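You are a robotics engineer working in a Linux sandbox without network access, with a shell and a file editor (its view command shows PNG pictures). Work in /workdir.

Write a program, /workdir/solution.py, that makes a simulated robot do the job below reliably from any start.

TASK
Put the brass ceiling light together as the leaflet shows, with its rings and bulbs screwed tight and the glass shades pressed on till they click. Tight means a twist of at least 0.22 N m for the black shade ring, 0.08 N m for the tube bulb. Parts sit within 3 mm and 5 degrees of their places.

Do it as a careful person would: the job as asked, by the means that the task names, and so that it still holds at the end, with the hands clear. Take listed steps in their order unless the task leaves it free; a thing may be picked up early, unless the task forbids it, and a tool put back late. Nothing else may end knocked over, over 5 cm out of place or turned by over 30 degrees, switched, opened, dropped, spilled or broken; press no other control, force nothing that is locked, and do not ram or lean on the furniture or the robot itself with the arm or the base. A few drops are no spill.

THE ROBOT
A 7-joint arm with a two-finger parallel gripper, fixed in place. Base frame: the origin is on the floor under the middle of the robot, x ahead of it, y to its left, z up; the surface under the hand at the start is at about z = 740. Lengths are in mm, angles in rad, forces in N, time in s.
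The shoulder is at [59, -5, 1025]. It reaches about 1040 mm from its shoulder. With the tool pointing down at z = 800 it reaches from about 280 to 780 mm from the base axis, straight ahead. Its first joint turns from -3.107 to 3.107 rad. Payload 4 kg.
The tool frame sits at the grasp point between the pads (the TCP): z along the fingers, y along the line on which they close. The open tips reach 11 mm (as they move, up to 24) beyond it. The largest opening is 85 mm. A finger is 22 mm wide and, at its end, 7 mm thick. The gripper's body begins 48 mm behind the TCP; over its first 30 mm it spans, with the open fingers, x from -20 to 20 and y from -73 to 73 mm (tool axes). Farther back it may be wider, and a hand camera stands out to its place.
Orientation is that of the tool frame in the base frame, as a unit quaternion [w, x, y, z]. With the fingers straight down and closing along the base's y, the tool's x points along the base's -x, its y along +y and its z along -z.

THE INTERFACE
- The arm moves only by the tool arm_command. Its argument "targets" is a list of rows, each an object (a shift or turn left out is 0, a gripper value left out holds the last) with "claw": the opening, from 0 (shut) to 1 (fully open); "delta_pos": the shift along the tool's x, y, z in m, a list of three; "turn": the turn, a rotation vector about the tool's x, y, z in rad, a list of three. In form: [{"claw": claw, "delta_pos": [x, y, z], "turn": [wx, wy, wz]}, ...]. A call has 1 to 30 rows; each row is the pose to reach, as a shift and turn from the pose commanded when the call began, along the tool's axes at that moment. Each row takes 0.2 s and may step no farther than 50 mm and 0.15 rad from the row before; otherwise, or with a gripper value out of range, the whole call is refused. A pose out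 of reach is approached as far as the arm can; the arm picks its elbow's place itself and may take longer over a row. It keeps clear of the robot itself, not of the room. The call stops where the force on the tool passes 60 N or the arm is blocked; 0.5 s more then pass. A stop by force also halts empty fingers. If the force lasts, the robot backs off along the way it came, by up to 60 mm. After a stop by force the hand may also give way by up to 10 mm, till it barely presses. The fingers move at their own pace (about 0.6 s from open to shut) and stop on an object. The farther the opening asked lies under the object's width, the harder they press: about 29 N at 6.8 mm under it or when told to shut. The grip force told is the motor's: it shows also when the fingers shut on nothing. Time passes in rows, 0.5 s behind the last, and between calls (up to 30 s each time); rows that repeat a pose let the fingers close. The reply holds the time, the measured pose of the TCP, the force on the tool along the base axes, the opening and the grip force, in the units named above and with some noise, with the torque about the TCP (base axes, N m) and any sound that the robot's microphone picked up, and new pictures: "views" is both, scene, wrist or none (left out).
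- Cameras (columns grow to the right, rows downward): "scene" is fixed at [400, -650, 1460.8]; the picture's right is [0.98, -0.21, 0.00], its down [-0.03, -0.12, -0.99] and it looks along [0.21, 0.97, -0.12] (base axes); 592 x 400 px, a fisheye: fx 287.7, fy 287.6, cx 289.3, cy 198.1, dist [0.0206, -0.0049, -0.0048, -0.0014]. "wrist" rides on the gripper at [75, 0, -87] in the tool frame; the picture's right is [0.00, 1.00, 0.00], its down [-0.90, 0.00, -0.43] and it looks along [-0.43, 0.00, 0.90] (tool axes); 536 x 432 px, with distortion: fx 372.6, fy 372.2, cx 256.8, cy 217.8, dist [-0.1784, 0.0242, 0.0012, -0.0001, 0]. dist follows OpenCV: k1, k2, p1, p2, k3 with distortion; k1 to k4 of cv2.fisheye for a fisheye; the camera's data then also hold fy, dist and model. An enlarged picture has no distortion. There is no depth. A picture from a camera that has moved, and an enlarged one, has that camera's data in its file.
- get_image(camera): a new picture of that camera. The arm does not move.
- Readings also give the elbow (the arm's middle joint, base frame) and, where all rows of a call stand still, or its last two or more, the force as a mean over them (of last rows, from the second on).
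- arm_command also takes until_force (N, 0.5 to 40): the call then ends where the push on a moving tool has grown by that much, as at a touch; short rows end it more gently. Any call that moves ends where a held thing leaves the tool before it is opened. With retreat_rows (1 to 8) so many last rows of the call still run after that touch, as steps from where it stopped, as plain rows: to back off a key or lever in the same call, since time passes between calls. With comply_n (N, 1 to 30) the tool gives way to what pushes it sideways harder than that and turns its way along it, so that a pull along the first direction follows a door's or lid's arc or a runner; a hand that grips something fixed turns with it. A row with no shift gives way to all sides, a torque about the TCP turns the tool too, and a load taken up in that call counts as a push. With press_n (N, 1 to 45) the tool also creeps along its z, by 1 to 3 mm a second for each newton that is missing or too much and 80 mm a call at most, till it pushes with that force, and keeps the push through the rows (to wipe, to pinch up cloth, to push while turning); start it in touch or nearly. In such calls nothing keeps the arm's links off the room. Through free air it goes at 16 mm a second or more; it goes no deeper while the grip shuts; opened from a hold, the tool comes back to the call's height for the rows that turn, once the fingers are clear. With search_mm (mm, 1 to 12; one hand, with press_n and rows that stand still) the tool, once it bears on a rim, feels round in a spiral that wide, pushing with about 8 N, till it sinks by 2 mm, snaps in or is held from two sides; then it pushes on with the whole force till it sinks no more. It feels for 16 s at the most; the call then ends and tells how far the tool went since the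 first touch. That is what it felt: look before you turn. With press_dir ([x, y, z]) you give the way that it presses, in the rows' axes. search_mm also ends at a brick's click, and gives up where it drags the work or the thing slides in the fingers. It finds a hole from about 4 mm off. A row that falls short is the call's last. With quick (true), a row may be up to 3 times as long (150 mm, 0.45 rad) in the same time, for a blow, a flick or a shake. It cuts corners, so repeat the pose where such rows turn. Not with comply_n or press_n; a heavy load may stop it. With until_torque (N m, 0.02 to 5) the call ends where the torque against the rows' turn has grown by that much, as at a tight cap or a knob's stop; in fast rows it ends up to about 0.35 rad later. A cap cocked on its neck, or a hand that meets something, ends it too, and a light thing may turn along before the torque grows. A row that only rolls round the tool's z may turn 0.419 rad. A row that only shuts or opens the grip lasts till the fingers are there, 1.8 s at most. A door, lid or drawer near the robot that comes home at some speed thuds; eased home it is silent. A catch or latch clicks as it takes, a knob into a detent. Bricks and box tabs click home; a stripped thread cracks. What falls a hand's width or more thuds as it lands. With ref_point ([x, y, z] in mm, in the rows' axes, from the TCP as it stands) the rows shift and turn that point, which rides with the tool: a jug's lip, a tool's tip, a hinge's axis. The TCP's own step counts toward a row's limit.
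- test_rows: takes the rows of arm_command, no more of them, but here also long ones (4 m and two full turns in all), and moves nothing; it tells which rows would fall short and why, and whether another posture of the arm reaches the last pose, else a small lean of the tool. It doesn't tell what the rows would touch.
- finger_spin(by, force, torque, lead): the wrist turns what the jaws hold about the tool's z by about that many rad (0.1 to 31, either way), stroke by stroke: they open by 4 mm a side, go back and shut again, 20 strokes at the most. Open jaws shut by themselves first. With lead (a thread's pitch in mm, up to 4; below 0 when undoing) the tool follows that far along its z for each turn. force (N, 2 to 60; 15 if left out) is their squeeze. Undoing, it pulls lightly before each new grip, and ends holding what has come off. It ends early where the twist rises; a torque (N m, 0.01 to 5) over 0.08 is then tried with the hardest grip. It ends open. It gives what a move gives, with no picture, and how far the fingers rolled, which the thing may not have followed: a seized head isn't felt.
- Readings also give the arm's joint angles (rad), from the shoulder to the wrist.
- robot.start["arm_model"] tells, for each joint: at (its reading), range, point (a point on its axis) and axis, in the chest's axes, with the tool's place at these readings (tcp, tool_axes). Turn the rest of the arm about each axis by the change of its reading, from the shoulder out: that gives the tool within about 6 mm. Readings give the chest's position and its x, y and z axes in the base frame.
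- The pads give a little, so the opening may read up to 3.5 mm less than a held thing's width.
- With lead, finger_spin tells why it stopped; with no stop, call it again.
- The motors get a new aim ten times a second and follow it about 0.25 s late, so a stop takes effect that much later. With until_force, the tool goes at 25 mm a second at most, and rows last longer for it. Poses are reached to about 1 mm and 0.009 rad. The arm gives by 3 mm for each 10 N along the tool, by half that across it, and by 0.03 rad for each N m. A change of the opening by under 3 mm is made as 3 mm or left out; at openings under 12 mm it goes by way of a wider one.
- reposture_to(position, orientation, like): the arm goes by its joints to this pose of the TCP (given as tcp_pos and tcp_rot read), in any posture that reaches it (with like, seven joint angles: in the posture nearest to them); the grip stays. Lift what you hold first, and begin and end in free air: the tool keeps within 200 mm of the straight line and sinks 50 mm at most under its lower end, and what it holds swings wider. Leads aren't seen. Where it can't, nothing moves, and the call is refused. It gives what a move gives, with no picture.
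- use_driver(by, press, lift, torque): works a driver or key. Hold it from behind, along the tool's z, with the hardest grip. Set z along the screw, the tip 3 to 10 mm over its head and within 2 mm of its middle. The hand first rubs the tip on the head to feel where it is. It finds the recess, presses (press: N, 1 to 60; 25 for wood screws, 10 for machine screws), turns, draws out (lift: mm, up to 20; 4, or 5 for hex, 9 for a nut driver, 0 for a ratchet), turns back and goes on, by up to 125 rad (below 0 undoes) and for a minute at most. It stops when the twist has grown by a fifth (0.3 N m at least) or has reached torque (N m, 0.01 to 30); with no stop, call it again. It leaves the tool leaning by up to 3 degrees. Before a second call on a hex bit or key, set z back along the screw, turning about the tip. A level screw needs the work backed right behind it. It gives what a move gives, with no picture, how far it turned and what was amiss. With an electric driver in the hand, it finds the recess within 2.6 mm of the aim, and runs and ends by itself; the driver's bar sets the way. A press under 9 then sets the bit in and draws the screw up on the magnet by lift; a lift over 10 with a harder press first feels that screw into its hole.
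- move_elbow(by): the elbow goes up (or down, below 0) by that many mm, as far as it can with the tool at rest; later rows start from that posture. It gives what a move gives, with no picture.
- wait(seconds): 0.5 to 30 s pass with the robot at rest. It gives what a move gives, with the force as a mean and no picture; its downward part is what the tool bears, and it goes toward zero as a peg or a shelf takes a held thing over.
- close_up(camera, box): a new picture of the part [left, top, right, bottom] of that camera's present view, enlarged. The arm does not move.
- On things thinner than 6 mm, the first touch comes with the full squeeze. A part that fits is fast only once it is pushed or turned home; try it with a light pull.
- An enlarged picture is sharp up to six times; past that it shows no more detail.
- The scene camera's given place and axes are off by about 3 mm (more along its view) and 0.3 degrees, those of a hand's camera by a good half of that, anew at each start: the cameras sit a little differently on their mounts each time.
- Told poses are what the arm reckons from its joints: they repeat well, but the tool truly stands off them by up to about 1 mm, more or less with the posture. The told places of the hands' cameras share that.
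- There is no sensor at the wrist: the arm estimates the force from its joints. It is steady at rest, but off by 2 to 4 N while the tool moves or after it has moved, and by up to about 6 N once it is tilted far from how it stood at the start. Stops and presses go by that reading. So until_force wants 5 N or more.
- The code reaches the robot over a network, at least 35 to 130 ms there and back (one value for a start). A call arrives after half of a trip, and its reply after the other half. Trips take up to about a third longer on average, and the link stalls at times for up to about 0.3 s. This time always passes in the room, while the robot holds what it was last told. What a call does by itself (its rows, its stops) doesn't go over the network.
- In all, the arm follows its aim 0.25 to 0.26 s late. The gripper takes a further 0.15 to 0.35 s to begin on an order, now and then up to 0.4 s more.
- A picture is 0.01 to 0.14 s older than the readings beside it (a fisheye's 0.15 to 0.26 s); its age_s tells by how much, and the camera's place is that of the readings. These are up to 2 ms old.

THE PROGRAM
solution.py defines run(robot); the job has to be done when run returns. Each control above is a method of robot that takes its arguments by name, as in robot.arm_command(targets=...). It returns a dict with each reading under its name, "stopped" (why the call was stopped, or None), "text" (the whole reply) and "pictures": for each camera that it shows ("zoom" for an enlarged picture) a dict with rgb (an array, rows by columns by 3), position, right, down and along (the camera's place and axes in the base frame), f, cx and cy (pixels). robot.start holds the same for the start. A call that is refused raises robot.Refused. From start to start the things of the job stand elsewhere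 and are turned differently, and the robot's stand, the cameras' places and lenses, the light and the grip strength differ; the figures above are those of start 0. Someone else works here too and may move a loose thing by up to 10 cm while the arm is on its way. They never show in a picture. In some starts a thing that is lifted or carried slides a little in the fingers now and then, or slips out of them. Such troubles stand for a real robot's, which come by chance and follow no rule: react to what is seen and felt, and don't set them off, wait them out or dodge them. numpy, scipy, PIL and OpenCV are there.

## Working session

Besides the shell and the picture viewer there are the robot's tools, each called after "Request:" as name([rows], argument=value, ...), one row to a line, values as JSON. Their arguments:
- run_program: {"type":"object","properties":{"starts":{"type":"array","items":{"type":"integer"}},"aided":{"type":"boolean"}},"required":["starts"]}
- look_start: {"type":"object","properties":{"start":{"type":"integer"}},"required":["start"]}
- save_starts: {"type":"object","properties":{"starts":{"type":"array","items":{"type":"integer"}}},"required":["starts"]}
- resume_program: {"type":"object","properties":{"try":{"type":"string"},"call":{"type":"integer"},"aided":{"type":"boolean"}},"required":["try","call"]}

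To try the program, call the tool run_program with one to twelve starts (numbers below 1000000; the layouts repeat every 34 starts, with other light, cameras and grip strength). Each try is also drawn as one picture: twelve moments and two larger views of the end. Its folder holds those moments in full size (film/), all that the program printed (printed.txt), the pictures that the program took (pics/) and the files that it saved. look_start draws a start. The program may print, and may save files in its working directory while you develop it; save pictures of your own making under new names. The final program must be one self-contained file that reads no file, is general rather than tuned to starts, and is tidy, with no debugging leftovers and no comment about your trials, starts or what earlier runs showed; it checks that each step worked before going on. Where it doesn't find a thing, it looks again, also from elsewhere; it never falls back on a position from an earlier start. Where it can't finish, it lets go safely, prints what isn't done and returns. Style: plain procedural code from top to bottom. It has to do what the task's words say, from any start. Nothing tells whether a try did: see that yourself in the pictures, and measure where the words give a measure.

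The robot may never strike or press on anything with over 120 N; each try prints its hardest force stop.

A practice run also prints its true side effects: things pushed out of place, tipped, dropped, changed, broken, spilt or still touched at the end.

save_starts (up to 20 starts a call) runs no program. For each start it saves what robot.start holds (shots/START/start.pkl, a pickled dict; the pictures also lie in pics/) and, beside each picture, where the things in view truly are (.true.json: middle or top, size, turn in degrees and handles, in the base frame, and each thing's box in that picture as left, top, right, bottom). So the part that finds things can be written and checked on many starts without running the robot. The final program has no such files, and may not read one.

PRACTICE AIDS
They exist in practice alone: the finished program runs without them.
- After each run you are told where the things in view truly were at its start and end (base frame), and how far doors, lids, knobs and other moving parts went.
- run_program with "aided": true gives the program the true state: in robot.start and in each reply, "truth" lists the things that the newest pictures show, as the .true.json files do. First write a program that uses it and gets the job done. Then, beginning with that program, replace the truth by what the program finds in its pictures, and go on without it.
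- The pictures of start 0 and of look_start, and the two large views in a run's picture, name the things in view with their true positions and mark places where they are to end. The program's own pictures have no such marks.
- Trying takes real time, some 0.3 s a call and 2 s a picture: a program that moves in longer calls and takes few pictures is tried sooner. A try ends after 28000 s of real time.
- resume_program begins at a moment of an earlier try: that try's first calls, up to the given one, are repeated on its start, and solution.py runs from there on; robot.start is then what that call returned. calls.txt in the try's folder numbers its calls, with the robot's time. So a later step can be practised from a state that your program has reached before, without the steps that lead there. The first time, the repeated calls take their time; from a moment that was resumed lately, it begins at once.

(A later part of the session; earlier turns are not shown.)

```bash
cd /workdir; cat src/f_plan.py src/g_handle.py src/z_main.py src/dbgw.py
```

```text
# ---------------------------------------------------------------- planning grasps and placings

def in_tool(thing, p, rot):
    """A thing as it sits in the hand at this pose, midway between the pads."""
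    return {"kind": thing["kind"], "c": rot.T @ (thing["c"] - p) * (1, 0, 1), "a": rot.T @ thing["a"]}


def held_now():
    held = state["held"]
    return {**held, "c": state["p"] + state["rot"] @ held["c"], "a": state["rot"] @ held["a"]}


def top_grasps(thing):
    """Grasps of an upright part, as (part with its axis as it will be mounted, p, rot, cost)."""
    kind = thing["kind"]
    for yaw, degrees in itertools.product(np.arange(24) * math.pi / 12, range(-40, 41, 8)):
        pitch = math.radians(degrees * (1.5 if kind == "shade" else 1))
        level = rot_z(outward(thing["c"]) + yaw) @ DOWN_TOOL
        rot = level @ rot_y(pitch)
        if kind == "shade":
            p = thing["c"] + (60 - min(40, 18 / math.cos(pitch))) * UP
        else:
            side = math.copysign(1, pitch)
            corner = thing["c"] - (LENGTH[kind] / 2 - 1.5) * UP
            corner = corner - side * (11 - 14 * abs(math.sin(pitch))) * level[:, 0]
            p = corner - rot @ (-11 * side, 0, tip_reach(2 * RADIUS[kind]))
        yield thing, p, rot, abs(degrees) / 10


def side_grasps(thing, opening):
    """Grasps across a lying tube; the slope is the angle between the fingers and its axis."""
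    kind = thing["kind"]
    width = 2 * RADIUS[kind]
    ends, slopes = ((1, -1), range(50, 91, 10)) if kind == "shade" else ((1,), range(40, 131, 10))
    for end, slope, roll, flip in itertools.product(ends, slopes, range(-24, 25, 4), (1, -1)):
        axis = end * thing["a"]
        below = spin(axis, math.radians(roll)) @ -UP
        z = below * math.sin(math.radians(slope)) - axis * math.cos(math.radians(slope))
        y = flip * np.cross(axis, below)
        rot = np.stack([np.cross(y, z), y, z], 1)
        room = [(RADIUS[kind] - 1.5 - 11 * abs(rot[2, 0]) - (w / 2 + 7) * abs(rot[2, 1])) / -rot[2, 2]
                + tip_reach(width) - tip_reach(w) for w in (width, opening)]
        overlap = min(*room, 16.0)
        if overlap > 2.5:
            station = 11.0 if kind == "bulb" else max(6.0, 126 - 2 * slope)
            p = thing["c"] + station * axis - z * (tip_reach(width) - overlap)
            yield {**thing, "a": axis}, p, rot, abs(slope - 70) / 40 + abs(roll) / 12 + 4 / overlap


def holding_level(down):
    """Tool axes, for a full circle of headings, that point this way in the hand straight down."""
    return rot_z(np.arange(36) * math.pi / 18) @ turn_onto(DOWN_TOOL @ down, -UP) @ DOWN_TOOL


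def plan_placing(held, solids):
    """The best free socket for a part that is held like this; None if there is none.

    The middle socket is preferred, as its neighbours would later be in the way.
    """
    kind, rots, plans = held["kind"], holding_level(-held["a"]), []
    for index in free_sockets(kind):
        over, rest = [on_socket(index, kind, height[kind])["c"] - rots @ held["c"] for height in (PASS, REST)]
        path = [over, (over + rest) / 2, rest - 4 * UP, rest - 60 * rots[..., 2]]
        best = choose(path, rots, hand_balls(GRIP_WIDTH[kind] + 18), solids)
        if best:
            plans.append({"index": index, "p": over[best[0]], "rot": rots[best[0]], "q": best[1],
                          "price": best[2] - (index == 1)})
    return min(plans, key=lambda plan: plan["price"], default=None)


def plan_grasp(thing, detour):
    """The best free grasp of a part, or None. It is "direct" if the part can be put on from it."""
    width, solids, plans, placings = 2 * RADIUS[thing["kind"]], obstacles(thing), [], {}
    for spare, shift, extra in ((20, 0, 0), (12, 0, 0.6), (12, 4.5, 2), (12, -4.5, 2), (5, 0, 3),
                                (12, 7.5, 5), (12, -7.5, 5)):
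        if plans and min(plan["price"] for plan in plans) < extra + 3:
            break
        parts, places, rots, costs = zip(*(side_grasps(thing, width + spare) if lying(thing)
                                           else top_grasps(thing)))
        onward = []
        for part, p, rot in zip(parts, places, rots):
            held = in_tool(part, p, rot)
            key = tuple(np.round(held["a"], 2))
            if key not in placings:
                placings[key] = detour and plan_placing(held, solids)
            onward.append(min(placings[key]["price"], detour) if placings[key] else detour)
        rots = np.array(rots)
        places = places + shift * rots[..., 1]
        path = [places - back * rots[..., 2] for back in (APPROACH, 60, 40, 25, 12, 0)]
        costs = extra + np.add(costs, onward) - 0.15 * (rots * state["rot"]).sum((1, 2))
        best = choose([*path, places + LIFT * UP], rots, hand_balls(width + spare), solids, costs)
        if best:
            k = best[0]
            plans.append({"thing": thing, "part": parts[k], "p": places[k], "rot": rots[k], "q": best[1],
                          "opening": width + spare, "price": best[2], "direct": onward[k] < detour})
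    return min(plans, key=lambda plan: plan["price"], default=None)


def free_spots():
    """Points on the bare table top, the roomiest first, with the room around each."""
    grid = ground_grid(state["bar"]["c"], 420, 0, 10)
    maps, _ = plan_view(state["overview"], grid, ["wood"])
    wood = cv2.morphologyEx((maps["wood"] > 0.5).astype(np.uint8), cv2.MORPH_CLOSE, np.ones((8, 8)))
    room = np.minimum(10 * ndimage.distance_transform_edt(np.pad(wood, 1))[1:-1, 1:-1],
                      distance(grid + 8 * UP, obstacles()))
    radius = np.linalg.norm((grid - state["arm"]["shoulder"])[..., :2], axis=-1)
    worth = np.minimum(room, 90) - np.maximum(np.abs(radius - 500) - 120, 0) / 2
    order = np.argsort(-worth[::2, ::2], axis=None)[:25]
    return grid[::2, ::2].reshape(-1, 3)[order], worth[::2, ::2].reshape(-1)[order]


# ---------------------------------------------------------------- handling the parts

def withdraw(robot, back=60.0):
    move(robot, state["p"] - back * state["rot"][:, 2])


def let_go(robot):
    kind, state["held"] = state["held"]["kind"], None
    set_jaws(robot, GRIP_WIDTH[kind] + 18)
    withdraw(robot)


def go_before(robot, plan):
    """Go to where a grasp's approach begins, with the fingers opened for it."""
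    set_jaws(robot, plan["opening"])
    return go(robot, plan["p"] - APPROACH * plan["rot"][:, 2], plan["rot"], plan["q"])


def pick(robot, plan, detour):
    """Take a part off the table after a near look at it. Returns the plan it used, or None."""
    thing = plan["thing"]
    if not go_before(robot, plan):
        return None
    view = look(robot)
    if not remeasure(view, thing):
        return None
    fit_rack(view, 4)
    for other in state["loose"]:
        if 0 < np.linalg.norm(other["c"] - thing["c"]) < 130:
            remeasure(view, other)
    plan = plan_grasp(thing, detour)
    if not plan or not go_before(robot, plan):
        return None
    before = state["p"]
    if move(robot, plan["p"], plan["rot"], step=5, until_force=8)["stopped"]:
        if np.linalg.norm(state["p"] - plan["p"]) > 4:
            move(robot, before)
            return None
        move(robot, state["p"] + 1.5 * UP)
    set_jaws(robot, 0)
    if abs(state["width"] - GRIP_WIDTH[thing["kind"]]) > 3.5:
        set_jaws(robot, plan["opening"])
        move(robot, before)
        return None
    state["held"] = in_tool(plan["part"], state["p"], state["rot"])
    state["loose"] = [other for other in state["loose"] if other is not thing]
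    move(robot, state["p"] + LIFT * UP, step=16)
    return plan if state["held"] else None


def measure_held(robot):
    """Look at the part in the fingers, and correct its place there if it has shifted."""
    view = look(robot)
    if not state["held"]:
        return
    believed, rot = held_now(), state["rot"]
    freedoms = [(rot[:, 0], None, 12), (rot[:, 2], None, 12), (rot[:, 1], believed["c"], 0.25)]
    [seen], strength = fit_edges(view, [believed], freedoms)
    ends = [thing["c"] - thing["a"] * LENGTH[thing["kind"]] / 2 for thing in (believed, seen)]
    LOG('held fit', round(float(strength), 2), in_tool(seen, state["p"], rot), state["held"])
    if strength > 0.4 and np.linalg.norm(ends[1] - ends[0]) > 3:
        state["held"] = in_tool(seen, state["p"], rot)


def lay_down(robot):
    """Put the held part on a bare spot, turned so that it is easy to take up again."""
    measure_held(robot)
    held = state["held"]
    if not held:
        return
    upright = held["kind"] in ("gallery", "ring") or (held["kind"] == "shade" and held["a"][2] < -0.9)
    down = -held["a"] if upright else np.cross(held["a"], (0, 1, 0)) * np.sign(held["a"][0])
    height = LENGTH[held["kind"]] / 2 if upright else RADIUS[held["kind"]]
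    spots, worth = free_spots()
    rots = np.tile(holding_level(down), (len(spots), 1, 1))
    centres = np.repeat(spots, 36, 0) + height * UP
    places = centres - rots @ held["c"]
    balls = np.vstack([hand_balls(GRIP_WIDTH[held["kind"]] + 18), part_balls(held)])
    cost = 2 * (rots @ held["a"] * unit(centres * (1, 1, 0))).sum(-1) - np.repeat(worth, 36) / 10
    best = choose([places + LIFT * UP, places + 30 * UP, places], rots, balls, obstacles(), cost)
    if best and go(robot, places[best[0]] + LIFT * UP, rots[best[0]], best[1]) and state["held"]:
        move(robot, places[best[0]] - 6 * UP, step=4, until_force=7)
        if state["held"]:
            axis = UP if upright else heading(bearing(held_now()["a"]))
            state["loose"].append({"kind": held["kind"], "c": centres[best[0]], "a": axis, "score": 3.0})
            let_go(robot)


def take_part(robot, kind):
    """Work towards holding a part of this kind: take it, or clear the way for it."""
    parts = sorted([thing for thing in state["loose"] if thing["kind"] == kind],
                   key=lambda thing: -thing["score"])[:len(free_sockets(kind))]
    detour = DETOUR
    plans = list(filter(None, [plan_grasp(thing, detour) for thing in parts]))
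    if parts and not plans:
        detour = 0.0
        near = [thing for thing in state["loose"] if thing["kind"] != kind
                and distance(part_balls(thing)[:, :3], list(map(part_solid, parts))).min() < 55]
        plans = list(filter(None, [plan_grasp(thing, detour) for thing in near]))
    plan = plans and pick(robot, min(plans, key=lambda plan: plan["price"]), detour)
    if not plan:
        state["stale"] = True
    elif not plan["direct"]:
        lay_down(robot)


def put_on(robot):
    """Lower the held part onto a free socket and let go. Returns the socket's index, or None."""
    kind = state["held"]["kind"]
    plan = plan_placing(state["held"], obstacles())
    if not plan or not go(robot, plan["p"], plan["rot"], plan["q"]) or not state["held"]:
        return None
    measure_held(robot)
    if not state["held"]:
        return None
    index, held = plan["index"], state["held"]
    rot = turn_onto(plan["rot"] @ held["a"], UP) @ plan["rot"]
    rest = on_socket(index, kind, REST[kind])["c"] - rot @ held["c"]
    over = rest + (PASS[kind] - REST[kind]) * UP
    across = rot[:, 1]
    along = np.cross(across, UP)
    move(robot, over, rot)
    state["clicked"] = False
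    for a, b in PROBES:
        offset = a * along + b * across
        move(robot, np.r_[(rest + offset)[:2], state["p"][2]], rot)
        touched = move(robot, rest + offset - 7 * UP, rot, step=3, until_force=7)["stopped"]
        if not state["held"] or not touched:
            break
        underside = REST[kind] + state["p"][2] - rest[2]
        LOG('underside', kind, round(underside, 1), (a, b))
        if underside < ENTERED[kind]:
            state["stacks"][index][kind] = REST[kind]
            let_go(robot)
            return index
        move(robot, state["p"] + 4 * UP, rot)
    move(robot, np.r_[state["p"][:2], over[2]], rot)
    return None


def reach_around(robot, index, kind, height, turn):
    """Bring the open fingers down around a part on its socket, till the TCP is at this height.

    Returns the way back as a place and a turn, or None if they didn't get there.
    """
    target = socket(index)["c"] + (height - SOCKET_TOP) * UP
    turns = np.arange(12) * math.pi / 6
    level = rot_z(outward(target) + turns) @ DOWN_TOOL
    high, low = leaned(level, target, [0, 5, 7, 9]), leaned(level, target, [0, 0, 1.5, 3])
    tops = target - 65 * high[..., 2]
    opening = min(2 * RADIUS[kind] + 24, FULL_OPEN)
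    cost = np.add.outer([0, 0.5, 1.5, 3], np.abs(np.sin(turns - turn))).ravel()
    best = choose([tops, 0 * tops + target], [high, low], hand_balls(opening), obstacles(), cost)
    if not best:
        return None
    top, tilt = tops[best[0]], high[best[0]] @ low[best[0]].T
    set_jaws(robot, opening)
    if not go(robot, top, high[best[0]], best[1]):
        return None
    move(robot, target, low[best[0]], step=5, until_force=8)
    if state["p"][2] > target[2] + 5:
        move(robot, top, high[best[0]])
        return None
    return top, tilt


def screw(robot, index, kind, attempt):
    """Turn a ring or a bulb till it is tight. True if the twist rose to what was asked."""
    underside = state["stacks"][index][kind]
    height = underside + (tip_reach(GRIP_WIDTH[kind]) + 1.5 if kind == "ring" else 60)
    way_back = reach_around(robot, index, kind, height, attempt * math.pi / 2)
    if not way_back:
        return False
    for _ in range(4):
        stopped = note(robot.finger_spin(by=31, **THREAD[kind]))["stopped"]
        if stopped:
            break
    set_jaws(robot, 2 * RADIUS[kind] + 24)
    move(robot, way_back[0], way_back[1] @ state["rot"], step=15)
    state["stacks"][index][kind] = SEAT[kind]
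    return "torque asked for" in (stopped or "")


def press(robot, index, kind, attempt):
    """Grip a part from above and push it home: a shade till it clicks. True if that was done."""
    underside = state["stacks"][index][kind]
    height = underside + (LENGTH[kind] - 22 if kind == "shade" else tip_reach(GRIP_WIDTH[kind]) + 1.5)
    way_back = reach_around(robot, index, kind, height, attempt * math.pi / 2)
    if not way_back:
        return False
    set_jaws(robot, 0)
    gripped = abs(state["width"] - GRIP_WIDTH[kind]) < 3.5
    for force in (15, 25, 35, 45, 45) if kind == "shade" else (10, 10):
        if gripped and not (kind == "shade" and state["clicked"]):
            note(robot.arm_command(targets=[{}] * 8, press_n=force))
    move(robot, state["p"] + UP, step=1)
    set_jaws(robot, FULL_OPEN)
    move(robot, way_back[0], way_back[1] @ state["rot"], step=15)
    state["stacks"][index][kind] = SEAT[kind]
    return gripped and (state["clicked"] or kind != "shade")


def measure_seat(robot, index, kind):
    """How high a part's underside is on its socket, from a slanting look; None if it isn't there."""
    believed = state["stacks"][index].pop(kind)
    for slant in (0.6, 0.4, 0.75):
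        state["stacks"][index][kind] = believed
        view = inspect(robot, on_socket(index, kind, believed)["c"], 230 + LENGTH[kind], slant=slant)
        del state["stacks"][index][kind]
        if view and (fit_bar(view, 4) or spot_bar(view, state["bar"]["c"])):
            part = on_socket(index, kind, believed + 4)
            [seen], strength = fit_edges(view, [part], [(UP, None, 16)], stack(index))
            LOG('seat', kind, round(believed + 4 + seen["c"][2] - part["c"][2], 1), round(float(strength), 2))
            if strength > 0.36:
                state["stacks"][index][kind] = believed + 4 + seen["c"][2] - part["c"][2]
                return state["stacks"][index][kind]
    return None


def fasten(robot, index, kind):
    """Drive a part that was put on home, and check it. False if it stays on but loose."""
    fast = kind == "gallery" or (kind == "shade" and state["clicked"])
    for attempt in range(4):
        if attempt or not fast:
            fast = (screw if kind in THREAD else press)(robot, index, kind, attempt)
        underside = measure_seat(robot, index, kind)
        if underside is None:
            state["stale"] = True
            return True
        if fast and abs(underside - SEAT[kind]) < 3:
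            state["stacks"][index][kind] = SEAT[kind]
            return True
    return False


# ---------------------------------------------------------------- the job

def mount_three(robot, kind):
    """Mount all three parts of a kind. Returns what went wrong, or None."""
    setbacks = 0
    for _ in range(24):
        if not free_sockets(kind):
            return None
        if state["stale"]:
            setbacks += 1
            if setbacks > 7 or not survey(robot, wide=setbacks % 3 == 0):
                break
        if not state["held"]:
            take_part(robot, kind)
        if state["held"] and state["held"]["kind"] == kind:
            index = put_on(robot)
            if index is None:
                state["stale"] = True
            elif not fasten(robot, index, kind):
                return f"a {kind} is on its socket but not fast"
        if state["held"] and setbacks % 2:
            lay_down(robot)
    return f"no further {kind} could be found, taken or put on" if free_sockets(kind) else None


def assemble(robot):
    """Do the leaflet's steps in their order. Returns what went wrong, or None."""
    move(robot, state["p"] + max(state["table"] + 360 - state["p"][2], 0) * UP)
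    if not survey(robot):
        return "the light bar was not found"
    calibrate(robot)
    for kind in ORDER:
        trouble = mount_three(robot, kind)
        if trouble:
            return trouble
    return None


def run(robot):
    state.clear()
    state.update(table=740.0, camera=np.zeros(6), wood=None, bar=None, furniture={}, overview=[],
                 loose=[], stacks=[{}, {}, {}], held=None, stale=False, clicked=False)
    note(robot.start)
    read_arm_model(robot.start)
    try:
        trouble = assemble(robot)
    except robot.Refused as refusal:
        trouble = f"the robot refused a move ({refusal})"
    if state["held"]:
        lay_down(robot)
    if trouble:
        missing = [f"{len(free_sockets(kind))} x {kind}" for kind in ORDER if free_sockets(kind)]
        print(f"Not done: {trouble}. Still to mount: {', '.join(missing) or 'nothing'}.")
    else:
        print("The ceiling light is put together.")


# ======== dev wrapper
import pickle as _pk, time as _time
_log = open('log.txt', 'w')
def LOG(*a):
    print(*a, file=_log, flush=True)
np.set_printoptions(precision=2, suppress=True, linewidth=200)
_SKIP = ('t','tcp_pos','tcp_rot','contact_force','moment','grip_width','grasp_force','joint angles','elbow','chest position','chest axes',"joints allow a turn about the tool's z of", 'stopped')
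class _Robot:
    def __init__(self, robot):
        self.r = robot; self.start = robot.start; self.Refused = robot.Refused; self.n = 0; self.shots = []
    def __getattr__(self, name):
        import sys
        def call(**kw):
            who = '/'.join(f.f_code.co_name for f in [sys._getframe(k) for k in range(1, 5)][::-1] if f.f_code.co_name not in ('<genexpr>', 'follow', 'reposture', 'run', '_run'))
            try:
                r = getattr(self.r, name)(**kw)
            except self.r.Refused as e:
                self.n += 1
                LOG(f'{self.n:4d} {who} REFUSED {name} {str(e)[:150]}'); raise
            self.n += 1
            ex = [l[:160] for l in r['text'].split('\n') if l.split(':')[0] not in _SKIP and not l.startswith(('picture', 'wrist', 'truth'))]
            opts = {k: v for k, v in kw.items() if k not in ('targets', 'position', 'orientation', 'like', 'press_dir')}
            LOG(f"{self.n:4d} {who} t={r['t']:.0f} p={r['tcp_pos']} F={r['contact_force']} w={r['grip_width']} {opts or ''} {'STOP ' + r['stopped'][:90] if r['stopped'] else ''} {ex or ''}")
            if 'wrist' in r.get('pictures', {}):
                pic = dict(r['pictures']['wrist']); pic['rgb'] = cv2.imencode('.png', pic['rgb'])[1]
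                rec = {k: v for k, v in r.items() if k not in ('pictures', 'text')}
                rec.update(pic=pic, n=self.n, who=who, state={k: v for k, v in state.items()})
                with open('shots.pkl', 'ab') as f: _pk.dump(rec, f)
            return r
        return call
_run = run
def run(robot):
    t0 = _time.process_time()
    _run(_Robot(robot))
    LOG('cpu', _time.process_time() - t0)
```

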